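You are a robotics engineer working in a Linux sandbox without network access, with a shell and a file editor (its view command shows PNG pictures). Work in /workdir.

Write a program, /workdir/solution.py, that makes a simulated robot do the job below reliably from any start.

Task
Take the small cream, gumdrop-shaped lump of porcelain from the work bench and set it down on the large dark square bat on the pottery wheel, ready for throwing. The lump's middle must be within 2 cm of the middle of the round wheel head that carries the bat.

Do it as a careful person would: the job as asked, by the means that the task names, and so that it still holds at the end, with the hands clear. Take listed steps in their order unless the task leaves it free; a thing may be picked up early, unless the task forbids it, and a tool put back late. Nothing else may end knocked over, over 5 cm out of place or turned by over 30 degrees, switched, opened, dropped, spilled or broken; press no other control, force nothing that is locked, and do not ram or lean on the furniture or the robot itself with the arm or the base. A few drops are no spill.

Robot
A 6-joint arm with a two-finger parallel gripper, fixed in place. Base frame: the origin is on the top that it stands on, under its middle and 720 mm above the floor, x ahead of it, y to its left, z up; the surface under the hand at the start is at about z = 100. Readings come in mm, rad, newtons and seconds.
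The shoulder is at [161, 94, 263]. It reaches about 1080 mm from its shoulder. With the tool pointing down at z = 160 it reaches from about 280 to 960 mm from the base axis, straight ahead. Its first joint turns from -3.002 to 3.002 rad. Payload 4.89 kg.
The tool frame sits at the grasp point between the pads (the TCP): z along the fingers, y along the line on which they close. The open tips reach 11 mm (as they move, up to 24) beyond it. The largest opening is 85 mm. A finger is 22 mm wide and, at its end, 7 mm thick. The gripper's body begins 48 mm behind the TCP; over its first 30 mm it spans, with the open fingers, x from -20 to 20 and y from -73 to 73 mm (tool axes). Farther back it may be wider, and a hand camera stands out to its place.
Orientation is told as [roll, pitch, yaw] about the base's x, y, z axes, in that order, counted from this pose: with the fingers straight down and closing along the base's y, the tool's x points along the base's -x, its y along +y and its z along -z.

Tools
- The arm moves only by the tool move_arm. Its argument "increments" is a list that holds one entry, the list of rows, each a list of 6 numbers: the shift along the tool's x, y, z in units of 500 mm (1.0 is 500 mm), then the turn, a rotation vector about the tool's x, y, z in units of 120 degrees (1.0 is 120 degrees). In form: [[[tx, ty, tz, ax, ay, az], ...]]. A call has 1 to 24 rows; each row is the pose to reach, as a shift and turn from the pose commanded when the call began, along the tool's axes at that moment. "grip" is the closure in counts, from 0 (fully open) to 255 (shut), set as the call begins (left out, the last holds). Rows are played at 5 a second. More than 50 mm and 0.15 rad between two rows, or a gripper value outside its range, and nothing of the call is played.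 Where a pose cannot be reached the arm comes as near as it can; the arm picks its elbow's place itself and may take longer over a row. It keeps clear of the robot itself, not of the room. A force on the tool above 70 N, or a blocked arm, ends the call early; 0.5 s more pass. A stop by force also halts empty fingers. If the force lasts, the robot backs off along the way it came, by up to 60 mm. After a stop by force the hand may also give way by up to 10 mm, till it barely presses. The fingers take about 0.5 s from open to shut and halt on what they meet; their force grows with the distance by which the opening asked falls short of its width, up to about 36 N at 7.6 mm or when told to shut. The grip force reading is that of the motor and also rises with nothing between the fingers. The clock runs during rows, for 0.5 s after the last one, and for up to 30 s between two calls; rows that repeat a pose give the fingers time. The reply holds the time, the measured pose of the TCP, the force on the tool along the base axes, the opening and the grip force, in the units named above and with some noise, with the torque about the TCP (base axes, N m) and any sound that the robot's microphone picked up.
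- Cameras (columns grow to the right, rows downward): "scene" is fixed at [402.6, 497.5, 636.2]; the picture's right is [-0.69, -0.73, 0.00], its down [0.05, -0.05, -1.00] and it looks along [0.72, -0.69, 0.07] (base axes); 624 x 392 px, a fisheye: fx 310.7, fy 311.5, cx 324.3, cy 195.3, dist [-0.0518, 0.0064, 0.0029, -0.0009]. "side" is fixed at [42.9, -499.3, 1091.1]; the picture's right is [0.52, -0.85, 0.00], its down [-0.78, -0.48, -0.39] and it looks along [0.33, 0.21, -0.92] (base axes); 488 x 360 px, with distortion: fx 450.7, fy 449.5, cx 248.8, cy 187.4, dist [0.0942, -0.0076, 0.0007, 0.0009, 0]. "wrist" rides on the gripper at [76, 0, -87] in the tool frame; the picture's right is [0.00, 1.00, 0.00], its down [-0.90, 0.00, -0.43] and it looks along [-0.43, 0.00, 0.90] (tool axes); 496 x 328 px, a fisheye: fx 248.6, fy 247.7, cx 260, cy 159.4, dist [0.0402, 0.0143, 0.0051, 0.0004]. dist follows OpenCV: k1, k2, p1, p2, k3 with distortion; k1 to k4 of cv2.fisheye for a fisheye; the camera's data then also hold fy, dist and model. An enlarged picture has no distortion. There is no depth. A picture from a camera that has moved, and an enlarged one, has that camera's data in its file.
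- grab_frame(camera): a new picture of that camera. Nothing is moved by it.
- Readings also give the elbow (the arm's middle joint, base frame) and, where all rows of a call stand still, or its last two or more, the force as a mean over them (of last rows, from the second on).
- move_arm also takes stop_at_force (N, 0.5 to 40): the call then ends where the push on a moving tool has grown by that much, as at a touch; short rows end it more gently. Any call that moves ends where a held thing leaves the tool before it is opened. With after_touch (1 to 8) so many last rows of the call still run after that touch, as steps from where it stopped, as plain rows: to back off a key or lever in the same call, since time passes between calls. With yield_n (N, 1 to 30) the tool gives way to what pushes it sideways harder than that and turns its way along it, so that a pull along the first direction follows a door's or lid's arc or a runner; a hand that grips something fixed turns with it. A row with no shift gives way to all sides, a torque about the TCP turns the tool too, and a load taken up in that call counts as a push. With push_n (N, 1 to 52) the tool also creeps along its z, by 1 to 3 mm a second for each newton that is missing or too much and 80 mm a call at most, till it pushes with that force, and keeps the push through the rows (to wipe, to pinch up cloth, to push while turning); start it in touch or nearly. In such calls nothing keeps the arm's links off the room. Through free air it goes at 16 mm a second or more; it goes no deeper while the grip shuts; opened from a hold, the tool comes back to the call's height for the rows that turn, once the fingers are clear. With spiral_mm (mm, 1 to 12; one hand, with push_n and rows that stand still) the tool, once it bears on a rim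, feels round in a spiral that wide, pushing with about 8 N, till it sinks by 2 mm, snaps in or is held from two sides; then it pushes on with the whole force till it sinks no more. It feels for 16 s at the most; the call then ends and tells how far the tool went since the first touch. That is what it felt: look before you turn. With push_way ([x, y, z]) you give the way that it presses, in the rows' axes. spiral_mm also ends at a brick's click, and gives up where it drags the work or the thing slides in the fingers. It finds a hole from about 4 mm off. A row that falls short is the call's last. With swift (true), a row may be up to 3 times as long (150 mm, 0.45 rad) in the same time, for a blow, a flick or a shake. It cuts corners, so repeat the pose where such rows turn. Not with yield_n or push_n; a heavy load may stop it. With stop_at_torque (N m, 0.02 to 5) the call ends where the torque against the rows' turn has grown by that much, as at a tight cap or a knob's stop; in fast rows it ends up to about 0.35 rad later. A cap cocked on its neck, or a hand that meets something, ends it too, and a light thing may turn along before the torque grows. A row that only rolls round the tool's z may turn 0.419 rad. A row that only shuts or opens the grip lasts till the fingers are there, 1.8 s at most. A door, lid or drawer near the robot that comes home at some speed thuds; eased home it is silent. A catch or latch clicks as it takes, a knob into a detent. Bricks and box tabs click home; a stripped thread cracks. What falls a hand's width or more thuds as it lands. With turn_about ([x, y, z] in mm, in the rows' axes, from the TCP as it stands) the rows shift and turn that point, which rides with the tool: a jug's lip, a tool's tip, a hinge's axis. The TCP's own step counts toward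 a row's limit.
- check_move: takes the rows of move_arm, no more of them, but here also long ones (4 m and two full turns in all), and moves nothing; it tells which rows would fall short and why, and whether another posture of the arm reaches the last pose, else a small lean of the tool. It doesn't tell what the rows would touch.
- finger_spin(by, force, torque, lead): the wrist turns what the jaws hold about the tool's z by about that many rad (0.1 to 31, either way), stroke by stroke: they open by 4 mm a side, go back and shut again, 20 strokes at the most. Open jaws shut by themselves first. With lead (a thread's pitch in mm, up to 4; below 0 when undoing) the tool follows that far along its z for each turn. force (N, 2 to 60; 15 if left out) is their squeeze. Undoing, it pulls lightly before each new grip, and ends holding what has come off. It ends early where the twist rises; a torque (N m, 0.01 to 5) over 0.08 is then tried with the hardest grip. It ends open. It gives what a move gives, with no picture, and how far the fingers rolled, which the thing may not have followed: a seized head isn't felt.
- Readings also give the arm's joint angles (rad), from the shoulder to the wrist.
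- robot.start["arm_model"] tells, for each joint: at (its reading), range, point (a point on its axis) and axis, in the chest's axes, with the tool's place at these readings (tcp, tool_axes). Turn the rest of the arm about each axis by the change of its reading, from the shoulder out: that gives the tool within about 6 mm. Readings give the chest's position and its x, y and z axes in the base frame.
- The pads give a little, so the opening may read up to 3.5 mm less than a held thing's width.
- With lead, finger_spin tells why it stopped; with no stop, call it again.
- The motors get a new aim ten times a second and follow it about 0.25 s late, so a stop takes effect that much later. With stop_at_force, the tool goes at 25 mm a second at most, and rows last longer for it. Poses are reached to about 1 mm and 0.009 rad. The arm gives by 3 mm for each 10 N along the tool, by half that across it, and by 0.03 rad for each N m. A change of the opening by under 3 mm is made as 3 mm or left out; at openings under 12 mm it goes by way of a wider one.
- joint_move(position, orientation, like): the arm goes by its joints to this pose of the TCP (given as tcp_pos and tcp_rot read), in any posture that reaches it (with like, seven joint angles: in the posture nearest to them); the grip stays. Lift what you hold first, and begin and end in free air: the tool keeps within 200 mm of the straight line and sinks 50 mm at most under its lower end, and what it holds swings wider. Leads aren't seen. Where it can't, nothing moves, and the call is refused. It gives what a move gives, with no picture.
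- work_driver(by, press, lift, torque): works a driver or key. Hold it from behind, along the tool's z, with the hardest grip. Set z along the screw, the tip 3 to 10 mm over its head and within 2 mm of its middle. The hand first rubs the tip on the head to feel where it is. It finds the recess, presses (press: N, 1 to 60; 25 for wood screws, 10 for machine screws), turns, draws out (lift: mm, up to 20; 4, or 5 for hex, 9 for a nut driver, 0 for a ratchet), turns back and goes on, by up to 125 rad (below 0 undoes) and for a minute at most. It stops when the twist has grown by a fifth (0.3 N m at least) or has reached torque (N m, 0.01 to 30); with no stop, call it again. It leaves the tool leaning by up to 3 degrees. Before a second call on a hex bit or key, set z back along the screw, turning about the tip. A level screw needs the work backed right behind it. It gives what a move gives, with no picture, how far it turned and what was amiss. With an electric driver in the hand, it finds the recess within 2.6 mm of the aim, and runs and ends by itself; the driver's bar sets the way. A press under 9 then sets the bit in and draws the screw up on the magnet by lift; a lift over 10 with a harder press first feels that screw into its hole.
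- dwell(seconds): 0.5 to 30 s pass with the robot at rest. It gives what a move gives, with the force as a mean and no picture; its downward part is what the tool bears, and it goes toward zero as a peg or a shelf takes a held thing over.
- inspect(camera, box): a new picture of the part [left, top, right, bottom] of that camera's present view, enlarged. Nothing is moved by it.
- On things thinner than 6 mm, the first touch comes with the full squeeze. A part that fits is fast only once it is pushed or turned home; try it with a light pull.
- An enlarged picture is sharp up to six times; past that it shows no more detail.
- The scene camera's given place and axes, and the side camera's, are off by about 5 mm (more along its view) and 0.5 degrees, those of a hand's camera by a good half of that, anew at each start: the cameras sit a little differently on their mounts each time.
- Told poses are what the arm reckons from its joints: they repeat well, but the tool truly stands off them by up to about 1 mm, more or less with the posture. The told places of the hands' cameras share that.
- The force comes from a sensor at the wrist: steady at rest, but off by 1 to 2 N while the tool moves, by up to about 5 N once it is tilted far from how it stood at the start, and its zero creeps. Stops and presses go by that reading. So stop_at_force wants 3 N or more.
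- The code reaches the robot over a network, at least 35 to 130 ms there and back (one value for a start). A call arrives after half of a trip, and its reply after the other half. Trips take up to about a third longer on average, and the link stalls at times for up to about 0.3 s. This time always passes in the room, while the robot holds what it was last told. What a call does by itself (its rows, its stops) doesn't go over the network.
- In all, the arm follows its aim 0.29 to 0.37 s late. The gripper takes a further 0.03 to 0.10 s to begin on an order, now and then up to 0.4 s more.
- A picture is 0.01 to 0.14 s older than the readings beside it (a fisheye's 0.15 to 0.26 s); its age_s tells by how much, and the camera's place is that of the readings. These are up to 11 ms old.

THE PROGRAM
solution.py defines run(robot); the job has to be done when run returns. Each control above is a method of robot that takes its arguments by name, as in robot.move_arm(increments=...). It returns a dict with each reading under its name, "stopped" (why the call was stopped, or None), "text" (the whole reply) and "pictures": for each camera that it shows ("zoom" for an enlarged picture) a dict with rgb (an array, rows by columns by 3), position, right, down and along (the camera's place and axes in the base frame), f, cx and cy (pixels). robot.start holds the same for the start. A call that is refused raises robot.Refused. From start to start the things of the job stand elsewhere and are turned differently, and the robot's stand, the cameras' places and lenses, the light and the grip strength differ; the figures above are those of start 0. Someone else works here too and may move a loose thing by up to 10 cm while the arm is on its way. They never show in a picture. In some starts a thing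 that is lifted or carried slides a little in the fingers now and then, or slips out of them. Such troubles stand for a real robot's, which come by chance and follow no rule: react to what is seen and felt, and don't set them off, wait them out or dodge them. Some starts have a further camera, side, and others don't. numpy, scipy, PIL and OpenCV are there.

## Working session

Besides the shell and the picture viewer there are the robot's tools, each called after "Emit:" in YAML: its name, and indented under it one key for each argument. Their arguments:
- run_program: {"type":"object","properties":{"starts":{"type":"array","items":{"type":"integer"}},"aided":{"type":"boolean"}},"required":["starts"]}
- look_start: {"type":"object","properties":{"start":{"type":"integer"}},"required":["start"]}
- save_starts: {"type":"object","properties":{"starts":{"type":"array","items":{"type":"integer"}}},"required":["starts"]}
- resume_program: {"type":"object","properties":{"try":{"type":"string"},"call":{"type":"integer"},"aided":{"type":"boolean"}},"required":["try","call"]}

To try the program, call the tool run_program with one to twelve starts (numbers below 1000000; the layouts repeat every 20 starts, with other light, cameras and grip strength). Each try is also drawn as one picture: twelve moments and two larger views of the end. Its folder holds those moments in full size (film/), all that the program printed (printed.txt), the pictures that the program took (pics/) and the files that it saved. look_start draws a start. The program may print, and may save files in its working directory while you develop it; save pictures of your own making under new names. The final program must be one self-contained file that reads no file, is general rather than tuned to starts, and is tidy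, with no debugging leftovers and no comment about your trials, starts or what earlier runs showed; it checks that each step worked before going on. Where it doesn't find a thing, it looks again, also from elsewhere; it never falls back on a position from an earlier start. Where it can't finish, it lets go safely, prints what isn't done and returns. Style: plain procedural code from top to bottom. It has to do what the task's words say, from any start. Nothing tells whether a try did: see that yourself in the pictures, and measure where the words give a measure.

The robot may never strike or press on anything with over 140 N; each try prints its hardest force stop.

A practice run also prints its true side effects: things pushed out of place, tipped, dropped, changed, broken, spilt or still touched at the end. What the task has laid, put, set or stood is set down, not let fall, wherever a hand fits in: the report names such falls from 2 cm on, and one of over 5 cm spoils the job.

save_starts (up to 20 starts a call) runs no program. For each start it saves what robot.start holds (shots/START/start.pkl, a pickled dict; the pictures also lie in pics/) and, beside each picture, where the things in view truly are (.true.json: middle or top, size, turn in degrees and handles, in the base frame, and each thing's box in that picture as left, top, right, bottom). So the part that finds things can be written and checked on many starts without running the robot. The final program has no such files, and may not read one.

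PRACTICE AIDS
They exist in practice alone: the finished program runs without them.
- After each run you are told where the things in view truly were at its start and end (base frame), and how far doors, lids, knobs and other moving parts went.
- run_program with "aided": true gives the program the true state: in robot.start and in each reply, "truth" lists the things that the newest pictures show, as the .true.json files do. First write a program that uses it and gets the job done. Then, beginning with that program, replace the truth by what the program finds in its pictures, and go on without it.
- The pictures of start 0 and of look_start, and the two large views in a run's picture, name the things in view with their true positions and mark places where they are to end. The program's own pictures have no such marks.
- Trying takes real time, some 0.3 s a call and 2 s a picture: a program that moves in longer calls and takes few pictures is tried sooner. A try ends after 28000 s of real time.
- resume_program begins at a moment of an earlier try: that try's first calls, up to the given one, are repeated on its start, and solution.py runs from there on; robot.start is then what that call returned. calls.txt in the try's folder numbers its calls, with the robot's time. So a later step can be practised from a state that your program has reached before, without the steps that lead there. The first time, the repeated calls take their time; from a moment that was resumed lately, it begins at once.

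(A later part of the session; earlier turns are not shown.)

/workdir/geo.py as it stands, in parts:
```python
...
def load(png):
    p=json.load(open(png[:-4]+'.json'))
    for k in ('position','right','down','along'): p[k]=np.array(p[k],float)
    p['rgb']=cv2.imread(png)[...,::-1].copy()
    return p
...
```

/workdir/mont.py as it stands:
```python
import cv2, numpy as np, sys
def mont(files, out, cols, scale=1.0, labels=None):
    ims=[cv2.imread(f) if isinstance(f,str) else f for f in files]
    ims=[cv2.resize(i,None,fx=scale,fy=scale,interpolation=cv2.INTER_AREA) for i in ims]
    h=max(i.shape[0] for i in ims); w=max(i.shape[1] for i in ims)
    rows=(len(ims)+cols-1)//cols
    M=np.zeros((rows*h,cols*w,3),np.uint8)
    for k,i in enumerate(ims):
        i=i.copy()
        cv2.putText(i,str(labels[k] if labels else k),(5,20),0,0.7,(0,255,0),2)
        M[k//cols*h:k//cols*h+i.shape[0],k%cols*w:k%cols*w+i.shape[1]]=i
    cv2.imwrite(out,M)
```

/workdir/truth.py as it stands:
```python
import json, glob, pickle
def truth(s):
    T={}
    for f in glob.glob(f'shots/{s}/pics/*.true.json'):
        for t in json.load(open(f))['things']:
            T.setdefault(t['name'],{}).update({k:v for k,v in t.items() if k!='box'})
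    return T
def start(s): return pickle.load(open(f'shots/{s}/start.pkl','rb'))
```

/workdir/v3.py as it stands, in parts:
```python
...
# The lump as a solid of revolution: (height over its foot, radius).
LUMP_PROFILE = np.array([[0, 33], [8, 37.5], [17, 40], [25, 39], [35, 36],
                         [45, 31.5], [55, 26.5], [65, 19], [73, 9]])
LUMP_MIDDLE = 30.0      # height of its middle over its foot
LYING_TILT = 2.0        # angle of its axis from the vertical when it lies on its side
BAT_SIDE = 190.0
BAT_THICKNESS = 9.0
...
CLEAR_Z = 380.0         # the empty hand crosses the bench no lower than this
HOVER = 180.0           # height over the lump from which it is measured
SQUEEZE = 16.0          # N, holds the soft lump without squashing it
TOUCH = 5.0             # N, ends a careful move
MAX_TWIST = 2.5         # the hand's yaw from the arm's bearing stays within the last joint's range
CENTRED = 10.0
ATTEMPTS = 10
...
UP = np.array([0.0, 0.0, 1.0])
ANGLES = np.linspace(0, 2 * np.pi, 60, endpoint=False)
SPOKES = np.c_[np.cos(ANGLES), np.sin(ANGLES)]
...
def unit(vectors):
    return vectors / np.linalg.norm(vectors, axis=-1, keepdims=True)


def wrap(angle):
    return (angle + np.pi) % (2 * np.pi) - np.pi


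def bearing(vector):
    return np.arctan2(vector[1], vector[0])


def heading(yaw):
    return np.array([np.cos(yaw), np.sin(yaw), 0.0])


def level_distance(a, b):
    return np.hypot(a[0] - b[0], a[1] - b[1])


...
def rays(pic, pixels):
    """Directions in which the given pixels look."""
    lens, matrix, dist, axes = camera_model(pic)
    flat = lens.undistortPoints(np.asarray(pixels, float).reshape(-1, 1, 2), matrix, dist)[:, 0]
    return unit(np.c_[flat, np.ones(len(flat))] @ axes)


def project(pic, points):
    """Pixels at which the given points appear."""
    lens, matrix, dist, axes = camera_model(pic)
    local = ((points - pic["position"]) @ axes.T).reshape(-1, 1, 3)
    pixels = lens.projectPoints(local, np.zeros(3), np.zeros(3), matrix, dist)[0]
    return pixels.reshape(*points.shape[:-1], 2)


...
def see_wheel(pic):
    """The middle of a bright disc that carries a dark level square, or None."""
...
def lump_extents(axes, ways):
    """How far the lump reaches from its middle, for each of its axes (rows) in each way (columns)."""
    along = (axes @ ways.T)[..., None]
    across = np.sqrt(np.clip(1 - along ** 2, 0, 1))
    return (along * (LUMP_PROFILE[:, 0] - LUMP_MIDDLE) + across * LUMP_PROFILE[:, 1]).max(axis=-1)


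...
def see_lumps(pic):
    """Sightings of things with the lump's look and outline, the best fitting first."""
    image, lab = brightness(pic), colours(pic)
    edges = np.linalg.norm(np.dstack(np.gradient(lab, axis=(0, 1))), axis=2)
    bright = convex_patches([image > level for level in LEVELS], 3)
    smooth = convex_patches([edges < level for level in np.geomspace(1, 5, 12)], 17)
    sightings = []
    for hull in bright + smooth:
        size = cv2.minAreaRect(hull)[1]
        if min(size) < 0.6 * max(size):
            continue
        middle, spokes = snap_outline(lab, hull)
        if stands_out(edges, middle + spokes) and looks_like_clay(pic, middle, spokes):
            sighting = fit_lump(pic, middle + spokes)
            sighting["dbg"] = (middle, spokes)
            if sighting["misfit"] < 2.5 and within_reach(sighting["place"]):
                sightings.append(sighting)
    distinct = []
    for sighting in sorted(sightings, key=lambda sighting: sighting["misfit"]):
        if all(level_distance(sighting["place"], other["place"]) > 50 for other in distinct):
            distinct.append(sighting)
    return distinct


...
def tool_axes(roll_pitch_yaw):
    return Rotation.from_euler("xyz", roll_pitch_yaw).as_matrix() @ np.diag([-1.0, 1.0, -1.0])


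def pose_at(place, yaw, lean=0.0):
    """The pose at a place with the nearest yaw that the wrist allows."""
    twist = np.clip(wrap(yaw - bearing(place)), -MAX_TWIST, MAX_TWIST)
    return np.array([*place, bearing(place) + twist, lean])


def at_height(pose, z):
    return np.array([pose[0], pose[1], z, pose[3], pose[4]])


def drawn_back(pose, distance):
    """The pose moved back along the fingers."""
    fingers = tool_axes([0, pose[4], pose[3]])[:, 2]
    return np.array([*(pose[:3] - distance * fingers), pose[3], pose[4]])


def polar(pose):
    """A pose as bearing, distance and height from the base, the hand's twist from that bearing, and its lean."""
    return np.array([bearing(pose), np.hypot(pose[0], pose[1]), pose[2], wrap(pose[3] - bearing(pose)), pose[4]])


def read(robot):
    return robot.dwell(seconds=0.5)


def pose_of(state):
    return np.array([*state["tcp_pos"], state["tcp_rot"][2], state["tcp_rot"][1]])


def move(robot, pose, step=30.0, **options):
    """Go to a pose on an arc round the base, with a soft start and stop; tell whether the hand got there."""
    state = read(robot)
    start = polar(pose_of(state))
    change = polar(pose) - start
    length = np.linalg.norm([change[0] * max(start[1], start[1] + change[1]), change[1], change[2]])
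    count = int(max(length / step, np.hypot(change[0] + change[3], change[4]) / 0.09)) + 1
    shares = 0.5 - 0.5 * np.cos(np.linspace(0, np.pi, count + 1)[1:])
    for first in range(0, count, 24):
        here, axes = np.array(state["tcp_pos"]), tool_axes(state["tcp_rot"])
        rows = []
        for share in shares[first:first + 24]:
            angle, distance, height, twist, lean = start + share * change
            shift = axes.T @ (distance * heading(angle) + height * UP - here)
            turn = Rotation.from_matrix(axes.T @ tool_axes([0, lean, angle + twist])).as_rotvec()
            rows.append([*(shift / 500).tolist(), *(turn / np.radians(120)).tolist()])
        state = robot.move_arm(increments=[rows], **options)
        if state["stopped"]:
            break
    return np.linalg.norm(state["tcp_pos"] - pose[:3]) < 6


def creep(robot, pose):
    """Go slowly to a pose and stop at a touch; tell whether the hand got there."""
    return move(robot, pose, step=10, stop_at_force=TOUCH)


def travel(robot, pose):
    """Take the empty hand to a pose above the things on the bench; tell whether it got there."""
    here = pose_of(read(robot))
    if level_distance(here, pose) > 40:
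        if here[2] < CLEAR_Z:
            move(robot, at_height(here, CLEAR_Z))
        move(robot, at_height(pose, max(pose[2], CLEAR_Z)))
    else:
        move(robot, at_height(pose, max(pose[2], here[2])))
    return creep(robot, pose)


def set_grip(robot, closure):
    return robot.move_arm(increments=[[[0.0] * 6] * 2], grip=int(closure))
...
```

```bash
cd /workdir && cat > t10.py <<'EOF'
import glob, sys, pickle
from v3 import *
from mont import mont
def model_outline(p,place,axis):
    u=unit(np.cross(axis,[0.3,0.2,0.9])); v=np.cross(axis,u)
    pts=np.array([place+(h-LUMP_MIDDLE)*axis+r*(c*u+s*v) for h,r in LUMP_PROFILE for c,s in SPOKES])
    return cv2.convexHull(project(p,pts).astype(np.float32))[:,0]
if __name__=='__main__':
  ims=[];lab=[]
  for s in (0,3):
    S=pickle.load(open(f'runs/010_start{s}/shots.pkl','rb'))
    for tag,p,t in S:
        L=np.array(t['centre'])
        g=[x for x in see_lumps(p) if level_distance(x['place'],L)<45]
        if not g: print(s,tag,'none'); continue
        x=g[0]; m,sp=x['dbg']; r=np.abs(sp).max()*1.3; k=100/r
        im=cv2.warpAffine(p['rgb'][...,::-1].copy(),np.array([[k,0,100-m[0]*k],[0,k,100-m[1]*k]]),(200,200),flags=cv2.INTER_CUBIC)
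        cv2.polylines(im,[(100+(model_outline(p,x['place'],x['axis'])-m)*k).astype(np.int32)],True,(0,0,255),1)
        t=100+(project(p,np.array([x['place'],x['place']+43*x['axis']]))-m)*k
        cv2.line(im,tuple(t[0].astype(int)),tuple(t[1].astype(int)),(0,0,255),1)
        ims.append(im); lab.append(f'{x["misfit"]:.2f} {np.degrees(bearing(x["axis"])):.0f}')
  mont(ims,'v/a.png',8,1.0,lab)
EOF
python t10.py; ls runs/010_start0/pics | wc -l; grep -c . runs/010_start0/calls.txt; grep grab runs/010_start0/calls.txt | head -12
```

```text
48
164
2 1.3 s grab_frame
4 2.8 s grab_frame
14 18.4 s grab_frame
21 31.9 s grab_frame
29 46.2 s grab_frame
38 68.7 s grab_frame
63 114.5 s grab_frame
73 137.2 s grab_frame
80 145.4 s grab_frame
87 153.5 s grab_frame
94 161.7 s grab_frame
101 169.8 s grab_frame
```

View /workdir/v/a.png

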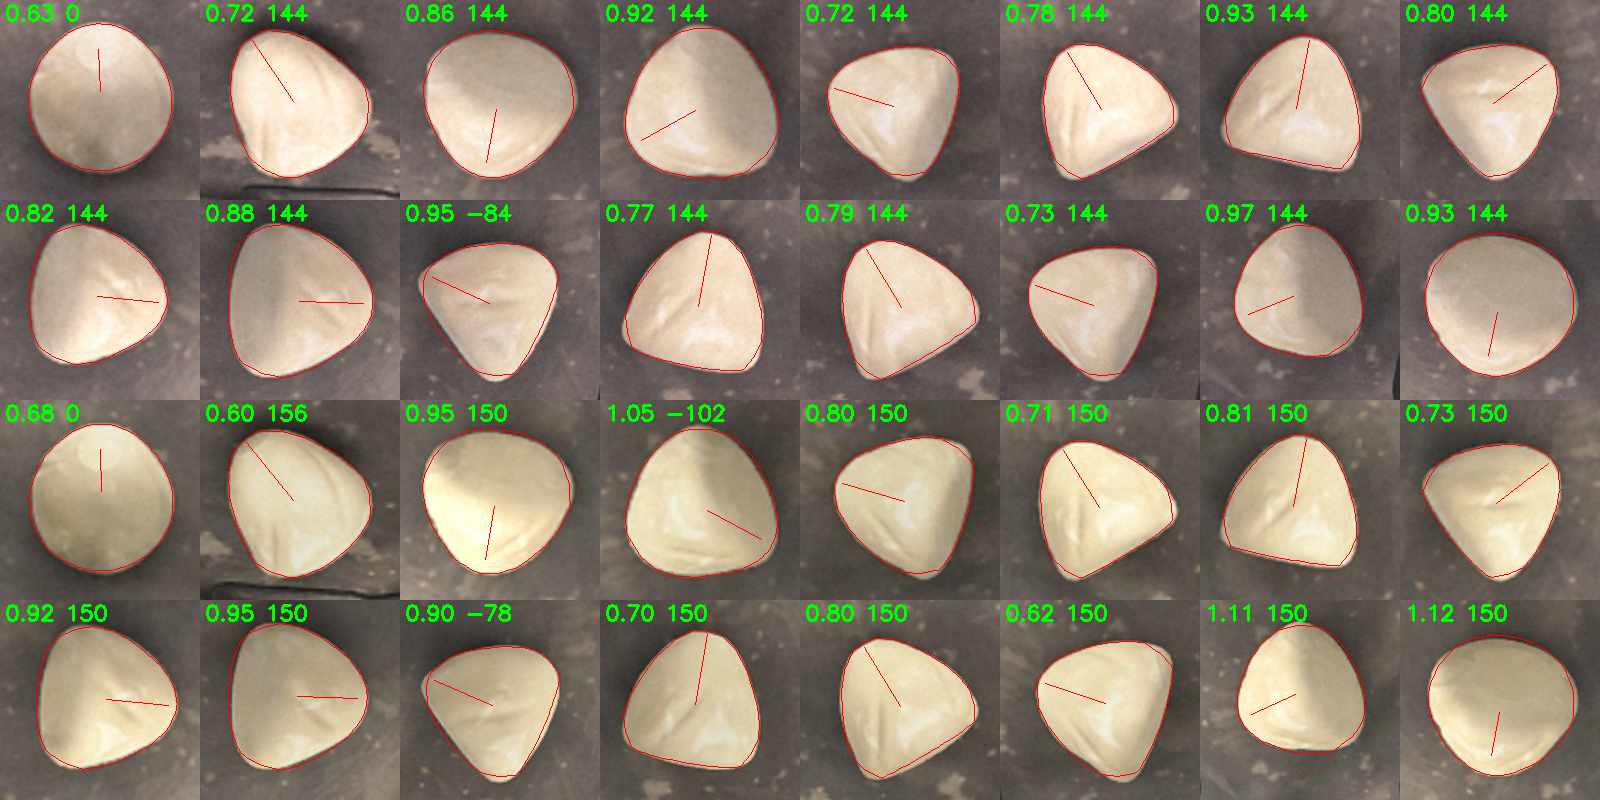

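View /workdir/runs/010_start0/film.png

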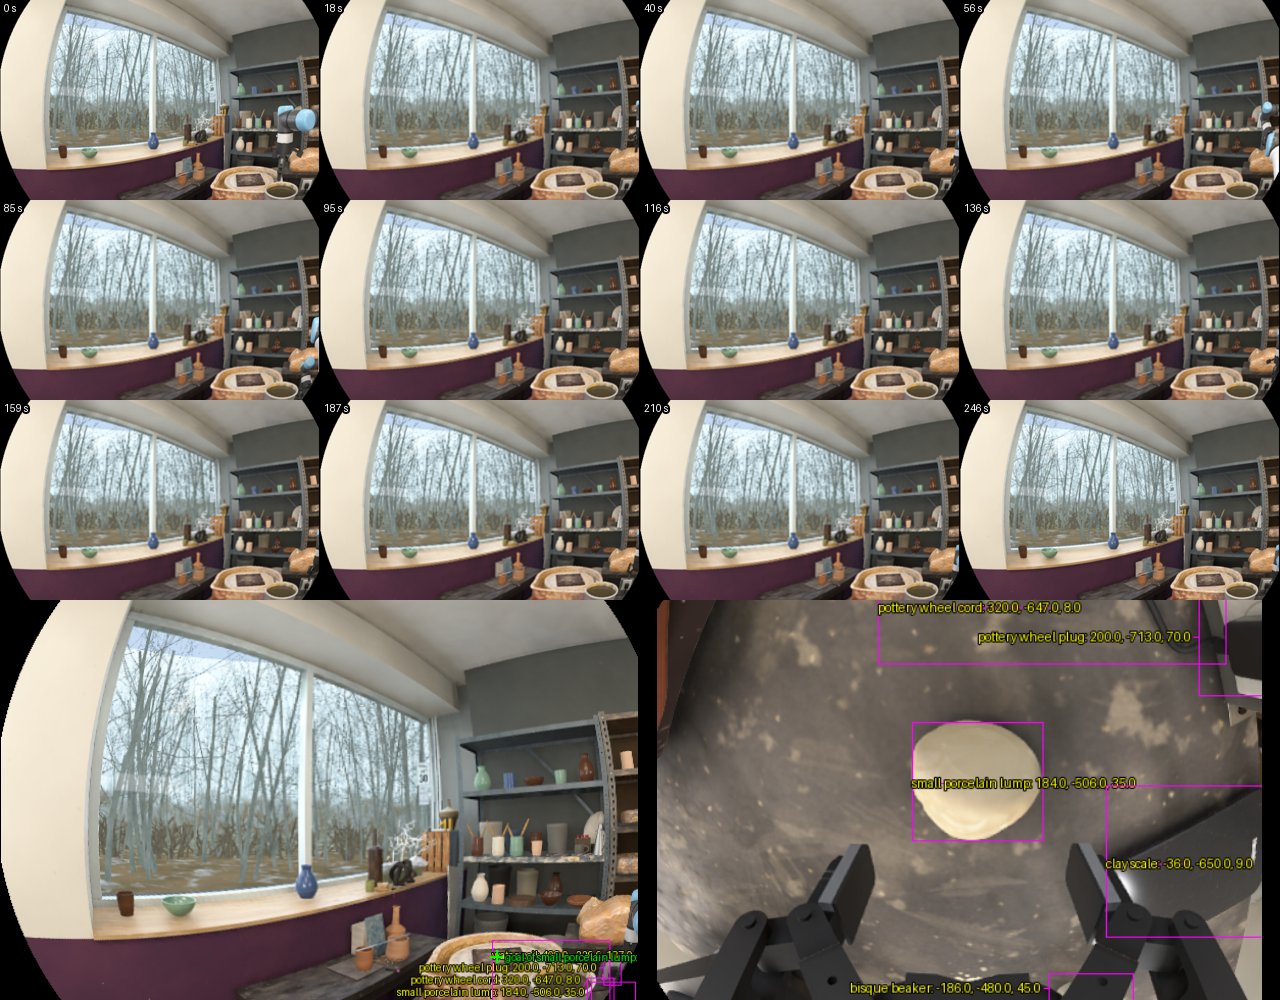

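```bash
cd /workdir && cat > t11.py <<'EOF'
import glob, sys, pickle
from v3 import *
from geo import load
from scipy.optimize import least_squares
def normals_of(pic,outline):
    edge = rays(pic, outline)
    sight = unit(edge.mean(axis=0))
    across = unit(np.cross(sight, pic["right"]))
    ways = SPOKES @ np.array([across, np.cross(sight, across)])
    spread = (ways @ (edge / (edge @ sight)[:, None]).T).max(axis=1)
    return unit(ways - spread[:, None] * sight)
V=[]
def add(p,L,grp):
    g=[x for x in see_lumps(p) if level_distance(x['place'],L)<25]
    if g and np.linalg.norm(p['position']-L)<480:
        m,sp=g[0]['dbg']; V.append((normals_of(p,m+sp),np.array(L,float)-p['position'],grp))
for k,s in enumerate((0,3)):
    for tag,p,t in pickle.load(open(f'runs/010_start{s}/shots.pkl','rb')):
        add(p,np.array(t['centre']),-1 if tag=='lean+' else k)
for k,(s,L) in enumerate({0:(106,-375,33),1:(260,-408,34),5:(543,-537,208)}.items()):
    for f in sorted(glob.glob(f'runs/008_start{s}/pics/*.png'))[-3:]: add(load(f),np.array(L),2+k)
for d in sorted(glob.glob('runs/009_start*')):
    fs=sorted(glob.glob(d+'/pics/*wrist.png'))
    for f in fs[-6:-2]:
        p=load(f)
        for L in ((191,-520,30),(241,-520,30)): add(p,np.array(L),-1)
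pickle.dump(V,open('v/V.pkl','wb'))
print(len(V),[sum(v[2]==g for v in V) for g in range(-1,5)])
EOF
python t11.py; cat > t12.py <<'EOF'
import pickle
from v3 import *
from scipy.optimize import least_squares
V=pickle.load(open('v/V.pkl','rb'))
H=np.array([0,4,10,17,25,35,45,55,65,73.])
def ext(prof,axis,n):
    al=(n@axis)[:,None]; return (al*(prof[:,0]-30)+np.sqrt(np.clip(1-al**2,0,1))*prof[:,1]).max(1)
def res(x,az):
    prof=np.c_[H,x[:10]].copy(); prof[0,0]=x[10]; prof[-1,0]=x[11]
    out=[]
    for n,o,g in V:
        axis=UP if g<0 else np.sin(x[12+g])*heading(az[g]+x[17+g])+np.cos(x[12+g])*UP
        A=np.vstack([n,0.15*np.eye(3)]); b=np.r_[-ext(prof,axis,n),0.15*o]
        r=A@np.linalg.lstsq(A,b,rcond=None)[0]-b
        out.append(r*(0.6 if g<0 else 1))
    out.append(0.3*(x[:10]-np.interp(H,*LUMP_PROFILE.T))); out.append([3*(x[10]-0),3*(x[11]-73)])
    return np.concatenate(out)
x0=np.r_[np.interp(H,*LUMP_PROFILE.T),0,73,[2.0]*5,[0]*5]
az=np.radians([144,150,-60,-50,158])
r=least_squares(res,x0,args=(az,)); x=r.x
np.set_printoptions(suppress=True,precision=2,linewidth=150)
print(np.sqrt(np.mean(res(x0,az)**2)),np.sqrt(np.mean(r.fun**2))); print(x[:12]); print(np.degrees(x[12:17]),np.degrees(az+x[17:]))
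prof=np.c_[H,x[:10]]; prof[0,0]=x[10]; prof[-1,0]=x[11]
for name,pr,tilt in (('old',LUMP_PROFILE,2.0),('new',prof,np.mean(x[12:14]))):
  print(name)
  for g in range(5):
    line=[]
    for n,o,gg in V:
        if gg!=g: continue
        ms=[]
        for a in ANGLES:
            e=ext(pr,np.sin(tilt)*heading(a)+np.cos(tilt)*UP,n); ms.append(np.std(n@np.linalg.lstsq(n,-e,rcond=None)[0]+e))
        ms=np.array(ms); b=ms.argmin(); far=np.abs(wrap(ANGLES-ANGLES[b]))>1.0
        line.append('%d:%.2f/%.2f'%(np.degrees(wrap(ANGLES[b])),ms[b],ms[far].min()))
    print(' ',g,' '.join(line))
EOF
python t12.py
```

```text
87 [50, 15, 15, 2, 2, 3]
0.6456621451638569 0.3992924034097985
[26.04 33.24 38.05 39.75 38.53 35.88 32.03 27.05 19.77  9.81  0.73 72.59]
[111.65 108.18 111.86 115.78 105.98] [142.18 150.11 -59.55 -50.77 159.38]
old
  0 144:0.72/1.63 144:0.86/1.24 144:0.92/0.99 144:0.72/0.96 144:0.78/1.13 144:0.93/1.29 144:0.80/0.89 144:0.82/1.34 144:0.88/1.30 -84:0.95/1.03 144:0.77/1.48 144:0.79/1.19 144:0.73/1.47 144:0.97/1.63 144:0.93/2.35
  1 155:0.60/1.68 149:0.95/1.04 -102:1.05/1.11 149:0.80/1.08 149:0.71/1.08 149:0.81/1.31 149:0.73/0.96 149:0.92/1.19 149:0.95/1.22 -78:0.90/0.92 149:0.70/1.29 149:0.80/1.07 149:0.62/1.32 149:1.11/1.45 149:1.12/2.09
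  2 -60:0.73/1.76 -60:0.75/1.39
  3 -48:0.99/1.44 -54:0.94/1.09
  4 155:0.92/1.16 162:0.95/1.32 29:1.03/1.28
new
  0 137:0.56/1.28 144:0.40/1.57 144:0.40/1.04 144:0.49/1.08 144:0.58/1.14 144:0.58/1.10 144:0.47/0.89 144:0.45/1.11 144:0.49/1.12 144:0.60/1.06 144:0.50/1.18 144:0.51/1.12 144:0.58/1.15 137:0.51/1.39 144:0.43/2.35
  1 149:0.42/1.45 149:0.30/1.32 149:0.48/0.97 149:0.41/1.09 149:0.49/1.04 149:0.53/0.91 149:0.38/0.94 149:0.58/0.91 149:0.53/1.04 149:0.59/1.00 149:0.46/0.94 149:0.45/1.12 149:0.36/1.00 149:0.45/1.20 149:0.40/2.04
  2 -60:0.59/1.45 -60:0.40/1.10
  3 -54:0.70/1.16 -54:0.56/0.89
  4 155:0.91/1.11 162:0.64/1.27 162:0.78/0.96
```

```bash
cd /workdir && python - <<'EOF'
s=open('v3.py').read()
a=s.index('LUMP_PROFILE = '); b=s.index('LUMP_MIDDLE =')
s=s[:a]+'''LUMP_PROFILE = np.array([[0.5, 26], [4, 33], [10, 38], [17, 39.8], [25, 38.5],
                         [35, 36], [45, 32], [55, 27], [65, 20], [72.5, 10]])
'''+s[b:]
s=s.replace("LYING_TILT = 2.0 ","LYING_TILT = 1.93")
s=s.replace('''            sighting["dbg"] = (middle, spokes)\n''','')
s=s.replace('''HOVER = 180.0           # height over the lump from which it is measured
''','''HOVER = 180.0           # height over the lump from which it is measured
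APPROACH = 120.0        # length of the straight way to a grasp and back from it
''')
a=s.index('def move(robot')
s=s[:a]+'''def move(robot, pose, step=30.0, **options):
    """Go to a pose on an arc round the base, with a soft start and stop; tell whether the hand got there."""
    state = read(robot)
    start = polar(pose_of(state))
    change = polar(pose) - start
    length = np.linalg.norm([change[0] * max(start[1], start[1] + change[1]), change[1], change[2]])
    count = int(max(length / step, np.hypot(change[0] + change[3], change[4]) / 0.09)) + 1
    shares = 0.5 - 0.5 * np.cos(np.linspace(0, np.pi, count + 1)[1:])
    for first in range(0, count, 24):
        here, axes = np.array(state["tcp_pos"]), tool_axes(state["tcp_rot"])
        rows = []
        for share in shares[first:first + 24]:
            angle, distance, height, twist, lean = start + share * change
            shift = axes.T @ (distance * heading(angle) + height * UP - here)
            turn = Rotation.from_matrix(axes.T @ tool_axes([0, lean, angle + twist])).as_rotvec()
            rows.append([*(shift / 500).tolist(), *(turn / np.radians(120)).tolist()])
        state = robot.move_arm(increments=[rows], **options)
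        if state["stopped"]:
            break
    return np.linalg.norm(state["tcp_pos"] - pose[:3]) < 10


def creep(robot, pose):
    """Go slowly to a pose and stop at a touch; tell whether the hand got there."""
    return move(robot, pose, step=10, stop_at_force=TOUCH)


def travel(robot, pose):
    """Take the empty hand to a pose, over the things on the bench; tell whether it got there."""
    here = pose_of(read(robot))
    height = max(here[2], pose[2])
    if level_distance(here, pose) > 40:
        height = max(pose[2], CLEAR_Z)
        if here[2] < CLEAR_Z - 10 and not move(robot, at_height(here, CLEAR_Z)):
            return False
    if not move(robot, at_height(pose, height)):
        return False
    if height - pose[2] < 3 or creep(robot, pose):
        return True
    move(robot, at_height(pose, height))
    return False


def set_grip(robot, closure):
    return robot.move_arm(increments=[[[0.0] * 6] * 2], grip=int(closure))


def picture(robot, camera="wrist"):
    read(robot)  # pictures lag, so the hand rests first
    return robot.grab_frame(camera=camera)["pictures"][camera]


# ---------------------------------------------------------------- finding things

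def search_pictures(robot):
    """Pictures from every camera, then from the hand at one lookout after another."""
    for camera in ("wrist", "side", "scene"):
        if camera in robot.start["pictures"]:
            yield picture(robot, camera)
    first = bearing(robot.start["tcp_pos"])
    for angle in sorted(np.linspace(-1.35, 1.35, 7), key=lambda angle: abs(angle - first)):
        for lean in (0.0, -0.45):
            travel(robot, pose_at(500 * heading(angle) + 550 * UP, angle, lean))
            yield picture(robot)


def opposite_yaws(place):
    """Two yaws over which the mounting error of the hand's camera cancels."""
    return bearing(place) - np.pi / 2, bearing(place) + np.pi / 2


def measure_wheel(robot, guess):
    """The middle of the wheel head as seen from above it, or None where it isn't confirmed."""
    places = []
    for yaw in opposite_yaws(guess):
        travel(robot, pose_at(guess - 70 * heading(bearing(guess)) - 60 * heading(yaw) + 280 * UP, yaw))
        guess = see_wheel(picture(robot))
        if guess is None:
            return None
        places.append(guess)
    return np.mean(places, axis=0) if np.linalg.norm(places[0] - places[1]) < 25 else None


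def find_wheel(robot):
    for pic in search_pictures(robot):
        guess = see_wheel(pic)
        wheel = None if guess is None else measure_wheel(robot, guess)
        if wheel is not None:
            return wheel
    return None


def lump_near(robot, expected):
    """The best sighting of the lump near a place in a new picture from the hand, or None."""
    sightings = see_lumps(picture(robot))
    return next((lump for lump in sightings if level_distance(lump["place"], expected) < 160), None)


def measure_lump(robot, guess):
    """The lump as seen from above it, or None where it isn't confirmed."""
    travel(robot, at_height(pose_at(guess, opposite_yaws(guess)[0]), CLEAR_Z))
    lump = lump_near(robot, guess)
    for _ in range(3):
        if lump is None:
            return None
        guess = lump["place"]
        views = []
        for yaw in opposite_yaws(guess):
            travel(robot, at_height(pose_at(guess, yaw), min(guess[2] + HOVER, CLEAR_Z)))
            views.append(lump_near(robot, guess))
        lump = views[1]
        if None not in views and np.linalg.norm(views[0]["place"] - views[1]["place"]) < 22:
            place = (views[0]["place"] + views[1]["place"]) / 2
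            if np.linalg.norm(place - guess) < 25:
                return dict(min(views, key=lambda view: view["misfit"]), place=place)
    return None


def find_lump(robot):
    for pic in search_pictures(robot):
        for sighting in see_lumps(pic):
            lump = measure_lump(robot, sighting["place"])
            if lump is not None:
                return lump
    return None


# ---------------------------------------------------------------- handling the lump

def plan(lump, goal, home, repeats):
    """The poses at which to grasp the lump and to set it down next.

    A standing lump goes to the goal. One that has fallen on its side is first laid at its
    free home on the bench with its top towards the base, and there stood up by leaning the hand over.
    """
    place, axis = lump["place"].copy(), lump["axis"]
    height_on_bench = lump_extents(axis[None], -UP[None])[0, 0]
    if abs(place[2] - height_on_bench) < 15:
        place[2] = height_on_bench
    if lump["upright"]:
        yaw = bearing(goal - place) + (0.0, 0.6, -0.6)[repeats % 3]  # the camera faces away from the wheel
        return pose_at(place, yaw), pose_at(goal, yaw)
    yaw = bearing(-axis)
    widest = place + 8 * heading(yaw)
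    turn = wrap(bearing(home) - yaw)
    if level_distance(place, home) < 50 and abs(turn) < 0.35:
        return pose_at(widest, yaw, -0.7), pose_at(place, yaw, 0.85)
    if abs(wrap(yaw - bearing(widest))) > MAX_TWIST:
        yaw += np.pi
    return pose_at(widest, yaw), pose_at([home[0], home[1], height_on_bench], yaw + turn)


def hold(robot):
    """Close a slack grip in small steps until it is firm; tell whether the lump is in it."""
    state = read(robot)
    if state["grip_force"] >= 0.7 * SQUEEZE:
        return True
    closure = (88 - state["grip_width"]) * 255 / 85
    while state["grip_force"] < SQUEEZE and closure < 120:
        closure += 10
        state = set_grip(robot, closure)
    return state["grip_force"] >= SQUEEZE


def pick_up(robot, grasp, expected):
    """Take hold of the lump, unless a last look shows that it is no longer where it is expected."""
    if not (travel(robot, drawn_back(grasp, APPROACH)) and creep(robot, drawn_back(grasp, 35))):
        return False
    if expected is not None:
        lump = lump_near(robot, expected)
        if lump is None or level_distance(lump["place"], expected) > 10:
            return False
    return creep(robot, grasp) and hold(robot)


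def lower_until_borne(robot, rest):
    """Lower the held lump until what is under it has taken over its weight."""
    hanging = read(robot)["mean force"][2]
    lowest = at_height(rest, rest[2] - 30)
    move(robot, lowest, step=3, stop_at_force=TOUCH)
    for _ in range(60):
        state = read(robot)
        here = pose_of(state)
        if state["mean force"][2] > hanging + 3 or here[2] < lowest[2] + 2:
            break
        move(robot, at_height(here, here[2] - 1.5))


def carry(robot, grasp, rest):
    """Carry the held lump to its place and lower it there; where the way is barred, put it back."""
    height = max(grasp[2], rest[2]) + 100
    for pose in (at_height(grasp, height), at_height(rest, height)):
        arrived = move(robot, pose, step=20)
        if not hold(robot):
            print("The lump slipped out of the hand.")
            return
        if not arrived:
            move(robot, at_height(grasp, read(robot)["tcp_pos"][2]), step=20)
            lower_until_borne(robot, grasp)
            return
    lower_until_borne(robot, rest)


def let_go(robot):
    """Open the hand and draw it clear."""
    move(robot, drawn_back(pose_of(set_grip(robot, 0)), APPROACH))


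# ---------------------------------------------------------------- the job

def run(robot):
    set_grip(robot, 0)
    wheel = find_wheel(robot)
    if wheel is None:
        print("Not done: the wheel was not found, so the lump was left on the bench.")
        return
    goal = wheel + (BAT_THICKNESS + LUMP_MIDDLE) * UP

    earlier = []
    while True:
        lump = find_lump(robot)
        if lump is None:
            print("Not done: the lump could not be found, on the bat or elsewhere.")
            return
        off_middle = level_distance(lump["place"], goal)
        if lump["upright"] and off_middle < CENTRED:
            print(f"Done: the lump stands on the bat, {off_middle:.0f} mm from the wheel's middle.")
            return
        if len(earlier) == ATTEMPTS:
            print(f"Not done: the lump doesn't stand on the wheel's middle; it is {off_middle:.0f} mm from there.")
            return

        # Where the lump is found at the same place again, that place is trusted and the grasp is varied.
        repeats = sum(level_distance(lump["place"], place) < 5 for place in earlier)
        earlier.append(lump["place"])
        grasp, rest = plan(lump, goal, earlier[0], repeats)
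        if pick_up(robot, grasp, None if repeats else lump["place"]):
            carry(robot, grasp, rest)
        let_go(robot)
'''
open('v3.py','w').write(s)
EOF
cat > harness.py <<'EOF'


# ======================= development harness (never part of the final file)
_log = open("log.txt", "a", buffering=1)
def _fmt(x):
    if isinstance(x, dict):
        if "place" in x: return "{%s %s az%.0f m%.2f}" % (_fmt(x["place"]), "U" if x["upright"] else "L", np.degrees(bearing(x["axis"])), x["misfit"])
        return "{..}"
    if isinstance(x, np.ndarray): return str(np.round(x, 2 if len(x) == 5 else 1).tolist())
    if isinstance(x, (tuple, list)): return "(" + ", ".join(_fmt(y) for y in x) + ")"
    return str(x) if x is None or isinstance(x, (bool, np.bool_, int, float, str, np.integer)) else ""
NOW = {"t": 0}
def _trace(name):
    f = globals()[name]
    def g(*a, **k):
        r = f(*a, **k)
        print("%6.1f %s(%s) -> %s" % (NOW["t"], name, ", ".join(filter(None, (_fmt(x) for x in a))), _fmt(r)), file=_log)
        return r
    globals()[name] = g
for _n in ("see_wheel", "see_lumps", "measure_wheel", "measure_lump", "plan", "hold", "pick_up"):
    _trace(_n)
_move = move
def move(robot, pose, *a, **k):
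    r = _move(robot, pose, *a, **k)
    if not r: print("       short of", _fmt(pose), "at", NOW["s"]["tcp_pos"], file=_log)
    return r
class Spy:
    def __init__(self, robot):
        self.robot, self.start, self.Refused = robot, dict(robot.start), robot.Refused
    def __getattr__(self, name):
        def call(**k):
            s = getattr(self.robot, name)(**k)
            NOW["t"], NOW["s"] = s["t"], s
            if "grip" in k: print("       grip", k["grip"], s["grip_width"], s["grip_force"], "z", s["tcp_pos"][2], s["ft_force"], file=_log)
            if s.get("stopped"): print("       STOP", s["stopped"][:70], s["tcp_pos"], s["ft_force"], s["grip_width"], s["grip_force"], file=_log)
            for t in s.get("truth", []) if name == "grab_frame" else []:
                if "lump" in t["name"]: print("       true", t["centre"], t["top_z"], file=_log)
            return s
        return call
_run = run
def run(robot):
    spy = Spy(robot)
    if "inject" in globals(): inject(spy)
    _run(spy)
EOF
cat v3.py harness.py > solution.py; python -c "import solution"; rm -f log.txt; wc -l v3.py
```

```text
522 v3.py
```

Emit:
run_program:
  starts: [29,1000,1001,1002]

```text
start 29: the program crashed; ended at 2 s after 3 calls; force stops 0; side effects: none; picture: runs/011_start29/film.png
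truly, at the start (base frame, mm): small porcelain lump middle [241.0, -520.0, 30.0]; wheel head top [711.0, -509.0, 173.0], turned 180.0 degrees; water pail middle [458.0, -228.0, 187.0], turned -180.0 degrees; wheel speed knob middle [665.0, -222.0, 116.0], turned to 0.0 degrees (shut 0.0, open 200.0); wheel direction switch middle [747.0, -203.0, 108.0], turned to 14.0 degrees (shut 14.0, open -14.0); wheel power switch middle [806.0, -188.0, 108.0], turned to 14.0 degrees (shut 14.0, open -14.0)
truly, at the end (base frame, mm): small porcelain lump middle [241.0, -520.0, 30.0]; wheel head top [711.0, -509.0, 173.0], turned 180.0 degrees; water pail middle [458.0, -228.0, 187.0], turned -180.0 degrees; wheel speed knob middle [665.0, -222.0, 116.0], turned to 0.0 degrees (shut 0.0, open 200.0); wheel direction switch middle [747.0, -203.0, 108.0], turned to 14.0 degrees (shut 14.0, open -14.0); wheel power switch middle [806.0, -188.0, 108.0], turned to 14.0 degrees (shut 14.0, open -14.0)
truly, parts that move: wheel speed knob turns from 0 (shut) to 200 (open) degrees: 0 at the start, 0 to 0 on the way, 0 at the end; wheel direction switch turns from 14 (shut) to -14 (open) degrees: 14 at the start, 14 to 14 on the way, 14 at the end; wheel power switch turns from 14 (shut) to -14 (open) degrees: 14 at the start, 14 to 14 on the way, 14 at the end
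Traceback (most recent call last):
  File "solution.py", line 566, in run
    _run(spy)
    ~~~~^^^^^
  File "solution.py", line 496, in run
    wheel = find_wheel(robot)
  File "solution.py", line 368, in find_wheel
    for pic in search_pictures(robot):
               ~~~~~~~~~~~~~~~^^^^^^^
  File "solution.py", line 342, in search_pictures
    yield picture(robot, camera)
          ~~~~~~~^^^^^^^^^^^^^^^
  File "solution.py", line 333, in picture
    return robot.grab_frame(camera=camera)["pictures"][camera]
           ~~~~~~~~~~~~~~~~^^^^^^^^^^^^^^^
  File "solution.py", line 555, in call
    NOW["t"], NOW["s"] = s["t"], s
                         ~^^^^^
KeyError: 't'

start 1000: the program crashed; ended at 2 s after 3 calls; force stops 0; side effects: none; picture: runs/011_start1000/film.png
truly, at the start (base frame, mm): small porcelain lump middle [191.0, -520.0, 30.0]; wheel head top [661.0, -509.0, 173.0], turned 180.0 degrees; water pail middle [408.0, -228.0, 187.0], turned -180.0 degrees
truly, at the end (base frame, mm): small porcelain lump middle [191.0, -520.0, 30.0]; wheel head top [661.0, -509.0, 173.0], turned 180.0 degrees; water pail middle [408.0, -228.0, 187.0], turned -180.0 degrees
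Traceback (most recent call last):
  File "solution.py", line 566, in run
    _run(spy)
    ~~~~^^^^^
  File "solution.py", line 496, in run
    wheel = find_wheel(robot)
  File "solution.py", line 368, in find_wheel
    for pic in search_pictures(robot):
               ~~~~~~~~~~~~~~~^^^^^^^
  File "solution.py", line 342, in search_pictures
    yield picture(robot, camera)
          ~~~~~~~^^^^^^^^^^^^^^^
  File "solution.py", line 333, in picture
    return robot.grab_frame(camera=camera)["pictures"][camera]
           ~~~~~~~~~~~~~~~~^^^^^^^^^^^^^^^
  File "solution.py", line 555, in call
    NOW["t"], NOW["s"] = s["t"], s
                         ~^^^^^
KeyError: 't'

start 1001: the program crashed; ended at 2 s after 3 calls; force stops 0; side effects: none; picture: runs/011_start1001/film.png
truly, at the start (base frame, mm): small porcelain lump middle [191.0, -520.0, 30.0]; wheel head top [661.0, -509.0, 173.0], turned 180.0 degrees; water pail middle [408.0, -228.0, 187.0], turned -180.0 degrees
truly, at the end (base frame, mm): small porcelain lump middle [191.0, -520.0, 30.0]; wheel head top [661.0, -509.0, 173.0], turned 180.0 degrees; water pail middle [408.0, -228.0, 187.0], turned -180.0 degrees
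Traceback (most recent call last):
  File "solution.py", line 566, in run
    _run(spy)
    ~~~~^^^^^
  File "solution.py", line 496, in run
    wheel = find_wheel(robot)
  File "solution.py", line 368, in find_wheel
    for pic in search_pictures(robot):
               ~~~~~~~~~~~~~~~^^^^^^^
  File "solution.py", line 342, in search_pictures
    yield picture(robot, camera)
          ~~~~~~~^^^^^^^^^^^^^^^
  File "solution.py", line 333, in picture
    return robot.grab_frame(camera=camera)["pictures"][camera]
           ~~~~~~~~~~~~~~~~^^^^^^^^^^^^^^^
  File "solution.py", line 555, in call
    NOW["t"], NOW["s"] = s["t"], s
                         ~^^^^^
KeyError: 't'

start 1002: the program crashed; ended at 2 s after 3 calls; force stops 0; side effects: none; picture: runs/011_start1002/film.png
truly, at the start (base frame, mm): small porcelain lump middle [241.0, -520.0, 30.0]; wheel head top [711.0, -509.0, 173.0], turned 180.0 degrees; water pail middle [458.0, -228.0, 187.0], turned -180.0 degrees
truly, at the end (base frame, mm): small porcelain lump middle [241.0, -520.0, 30.0]; wheel head top [711.0, -509.0, 173.0], turned 180.0 degrees; water pail middle [458.0, -228.0, 187.0], turned -180.0 degrees
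Traceback (most recent call last):
  File "solution.py", line 566, in run
    _run(spy)
    ~~~~^^^^^
  File "solution.py", line 496, in run
    wheel = find_wheel(robot)
  File "solution.py", line 368, in find_wheel
    for pic in search_pictures(robot):
               ~~~~~~~~~~~~~~~^^^^^^^
  File "solution.py", line 342, in search_pictures
    yield picture(robot, camera)
          ~~~~~~~^^^^^^^^^^^^^^^
  File "solution.py", line 333, in picture
    return robot.grab_frame(camera=camera)["pictures"][camera]
           ~~~~~~~~~~~~~~~~^^^^^^^^^^^^^^^
  File "solution.py", line 555, in call
    NOW["t"], NOW["s"] = s["t"], s
                         ~^^^^^
KeyError: 't'
```

```bash
cd /workdir && sed -i 's/            NOW\["t"\], NOW\["s"\] = s\["t"\], s/            if "tcp_pos" in s: NOW["t"], NOW["s"] = s["t"], s/' harness.py && cat v3.py harness.py > solution.py
```

```text
(no output)
```

Emit:
run_program:
  starts: [29]

```text
start 29: the program ran to its end; ended at 155 s after 94 calls; force stops 0; side effects: none; picture: runs/012_start29/film.png
truly, at the start (base frame, mm): small porcelain lump middle [241.0, -520.0, 30.0]; wheel head top [711.0, -509.0, 173.0], turned 180.0 degrees; water pail middle [458.0, -228.0, 187.0], turned -180.0 degrees; wheel speed knob middle [665.0, -222.0, 116.0], turned to 0.0 degrees (shut 0.0, open 200.0); wheel direction switch middle [747.0, -203.0, 108.0], turned to 14.0 degrees (shut 14.0, open -14.0); wheel power switch middle [806.0, -188.0, 108.0], turned to 14.0 degrees (shut 14.0, open -14.0)
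truly, at the end (base frame, mm): small porcelain lump middle [711.0, -507.0, 212.0]; wheel head top [711.0, -509.0, 173.0], turned -180.0 degrees; square bat middle [710.0, -509.0, 178.0], turned -154.0 degrees; wheel head middle [711.0, -509.0, 164.0], turned to 0.0 degrees (shut 0.0, open 360.0); wheel speed knob middle [665.0, -222.0, 116.0], turned to 0.0 degrees (shut 0.0, open 200.0); wheel direction switch middle [747.0, -203.0, 108.0], turned to 14.0 degrees (shut 14.0, open -14.0); water pail middle [458.0, -228.0, 187.0], turned -180.0 degrees; wheel power switch middle [806.0, -188.0, 108.0], turned to 14.0 degrees (shut 14.0, open -14.0)
truly, parts that move: wheel speed knob turns from 0 (shut) to 200 (open) degrees: 0 at the start, 0 to 0 on the way, 0 at the end; wheel direction switch turns from 14 (shut) to -14 (open) degrees: 14 at the start, 14 to 14 on the way, 14 at the end; wheel power switch turns from 14 (shut) to -14 (open) degrees: 14 at the start, 14 to 14 on the way, 14 at the end; wheel head turns from 0 (shut) to 360 (open) degrees: -0 at the start, -0 to -0 on the way, 0 at the end; clay scale tare button slides from 0 (shut) to 2 (open) mm: -0 at the start, -0 to -0 on the way, -0 at the end
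Done: the lump stands on the bat, 2 mm from the wheel's middle.
```

```bash
cd /workdir && cat runs/012_start29/log.txt | cut -c1-210
```

```text
       grip 0 85.3 0.0 z 421.2 [0.0, 0.0, 0.0]
   2.2 see_wheel({..}) -> None
   3.4 see_wheel({..}) -> [711.4, -502.3, 170.5]
  13.3 see_wheel({..}) -> [709.9, -509.0, 169.4]
  25.2 see_wheel({..}) -> [710.1, -506.7, 170.0]
  25.2 measure_wheel([711.4, -502.3, 170.5]) -> [710.0, -507.8, 169.7]
  26.4 see_lumps({..}) -> ()
  27.9 see_lumps({..}) -> ({[242.1, -512.7, 47.5] U az0 m0.76})
  41.2 see_lumps({..}) -> ({[240.7, -518.2, 34.5] U az0 m0.62})
  54.6 see_lumps({..}) -> ({[240.3, -518.6, 31.5] U az0 m0.61})
  66.6 see_lumps({..}) -> ({[238.9, -519.1, 31.7] U az0 m0.76})
  66.6 measure_lump([242.1, -512.7, 47.5]) -> {[239.6, -518.9, 31.6] U az0 m0.61}
  66.6 plan({[239.6, -518.9, 31.6] U az0 m0.61}, [710.0, -507.8, 208.7], [239.6, -518.9, 31.6], 0) -> ([239.57, -518.86, 29.5, 0.02, 0.0], [709.97, -507.82, 208.67, 0.02, 0.0])
  81.8 see_lumps({..}) -> ({[238.8, -518.1, 28.7] U az0 m0.35})
       grip 18 79.7 1.7 z 30.0 [-0.4, -1.9, 0.5]
       grip 28 76.7 3.5 z 30.4 [-0.1, -3.4, 2.0]
       grip 38 75.6 7.5 z 30.7 [0.0, -2.9, 2.6]
       grip 48 73.7 13.3 z 31.2 [0.0, -2.6, 3.4]
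       grip 58 72.9 16.4 z 31.3 [0.2, -2.4, 4.7]
  92.9 hold() -> True
  92.9 pick_up([239.57, -518.86, 29.5, 0.02, 0.0], [239.6, -518.9, 31.6]) -> True
  98.7 hold() -> True
 108.0 hold() -> True
       STOP stopped in row 8: the force on the tool changed by as much as was aske [710.3, -507.7, 213.9] [-0.3, 0.4, -2.1] 72.1 14.7
       short of [709.97, -507.82, 178.67, 0.02, 0.0] at [710.3, -507.7, 213.9]
       grip 0 85.3 0.2 z 213.9 [0.0, -0.4, -0.7]
 128.2 see_lumps({..}) -> ({[709.9, -505.5, 210.1] U az0 m0.56})
 138.3 see_lumps({..}) -> ({[711.4, -504.8, 214.8] U az0 m0.51})
 142.7 see_lumps({..}) -> ({[711.0, -505.1, 214.7] U az0 m0.53})
 154.8 see_lumps({..}) -> ({[709.2, -506.5, 214.5] U az0 m0.67})
 154.8 measure_lump([709.9, -505.5, 210.1]) -> {[710.1, -505.8, 214.6] U az0 m0.53}
```

```bash
cd /workdir && cat > mkinject.py <<'EOF'
import sys, json
from truth import start
import numpy as np
scen=eval(sys.argv[1])
table={tuple(np.round(start(s)['tcp_pos'],1).tolist()):v for s,v in scen.items()}
inj='''

SCEN = %r
def inject(spy):
    global move, pick_up, lump_near
    key = min(SCEN, key=lambda k: np.linalg.norm(np.array(k) - spy.start["tcp_pos"]))
    sc = dict(SCEN[key]); print("scenario", sc, file=_log)
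    if sc.get("noside"):
        spy.start["pictures"] = {k: v for k, v in spy.start["pictures"].items() if k != "side"}
    real_move, real_near, real_pick = move, lump_near, pick_up
    count = {"carry": 0, "look": 0, "busy": False}
    def faulty_move(robot, pose, step=30.0, **o):
        if step == 20 and not count["busy"]:
            count["carry"] += 1
            if "drop" in sc and count["carry"] == sc["drop"][0]:
                a = polar(pose_of(read(robot))); p = a + sc["drop"][1] * (polar(pose) - a)
                real_move(robot, np.array([*(p[1] * heading(p[0]) + p[2] * UP), p[0] + p[3], p[4]]), step=20)
                print("  *** DROP at", NOW["s"]["tcp_pos"], file=_log)
                set_grip(robot, 0); robot.dwell(seconds=1.0); set_grip(robot, 55)
                return False
        return real_move(robot, pose, step, **o)
    def displace(robot, place):
        count["busy"] = True
        back = pose_of(read(robot)); real_move(robot, at_height(back, max(back[2], 210)))
        l = measure_lump(robot, place); p = np.array([*l["place"][:2], 29.5]); b = bearing(p)
        if "lay" in sc:
            g = pose_at(p, b, 0.75); real_pick(robot, g, None); carry(robot, g, pose_at(p + 8 * UP, b, -0.7)); let_go(robot)
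            l = measure_lump(robot, place); p = np.array([*l["place"][:2], 34.0]); y = bearing(-l["axis"])
            g = pose_at(p + 8 * heading(y), y); rest = pose_at(p + [*sc["shift"], 0], y + sc["lay"])
        else:
            g = pose_at(p, 0.0); rest = pose_at(p + [*sc["shift"], 0], 0.0)
        real_pick(robot, g, None); carry(robot, g, rest); let_go(robot)
        travel(robot, at_height(back, max(back[2], 210))); creep(robot, back)
        print("  *** MOVED by", sc["shift"], file=_log)
        count["busy"] = False
    def faulty_near(robot, expected):
        if not count["busy"]:
            count["look"] += 1
            if "shift" in sc and count["look"] == sc["at"]:
                displace(robot, expected)
        return real_near(robot, expected)
    def faulty_pick(robot, grasp, expected):
        if "high" in sc: grasp = at_height(grasp, grasp[2] + sc.pop("high"))
        return real_pick(robot, grasp, expected)
    move, lump_near, pick_up = faulty_move, faulty_near, faulty_pick
'''%table
open('solution.py','w').write(open(sys.argv[2] if len(sys.argv)>2 else 'v3.py').read()+open('harness.py').read()+inj)
EOF
python mkinject.py "{0:dict(drop=(1,0.15)),1:dict(drop=(1,0.5),noside=1),2:dict(drop=(1,1.0)),3:dict(drop=(2,0.15),noside=1),4:dict(drop=(2,0.3)),5:dict(drop=(2,0.45),noside=1),6:dict(drop=(2,0.6)),7:dict(drop=(2,0.75),noside=1),8:dict(drop=(2,1.0))}" && python -c "import solution"; rm -f log.txt
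```

```text
(no output)
```

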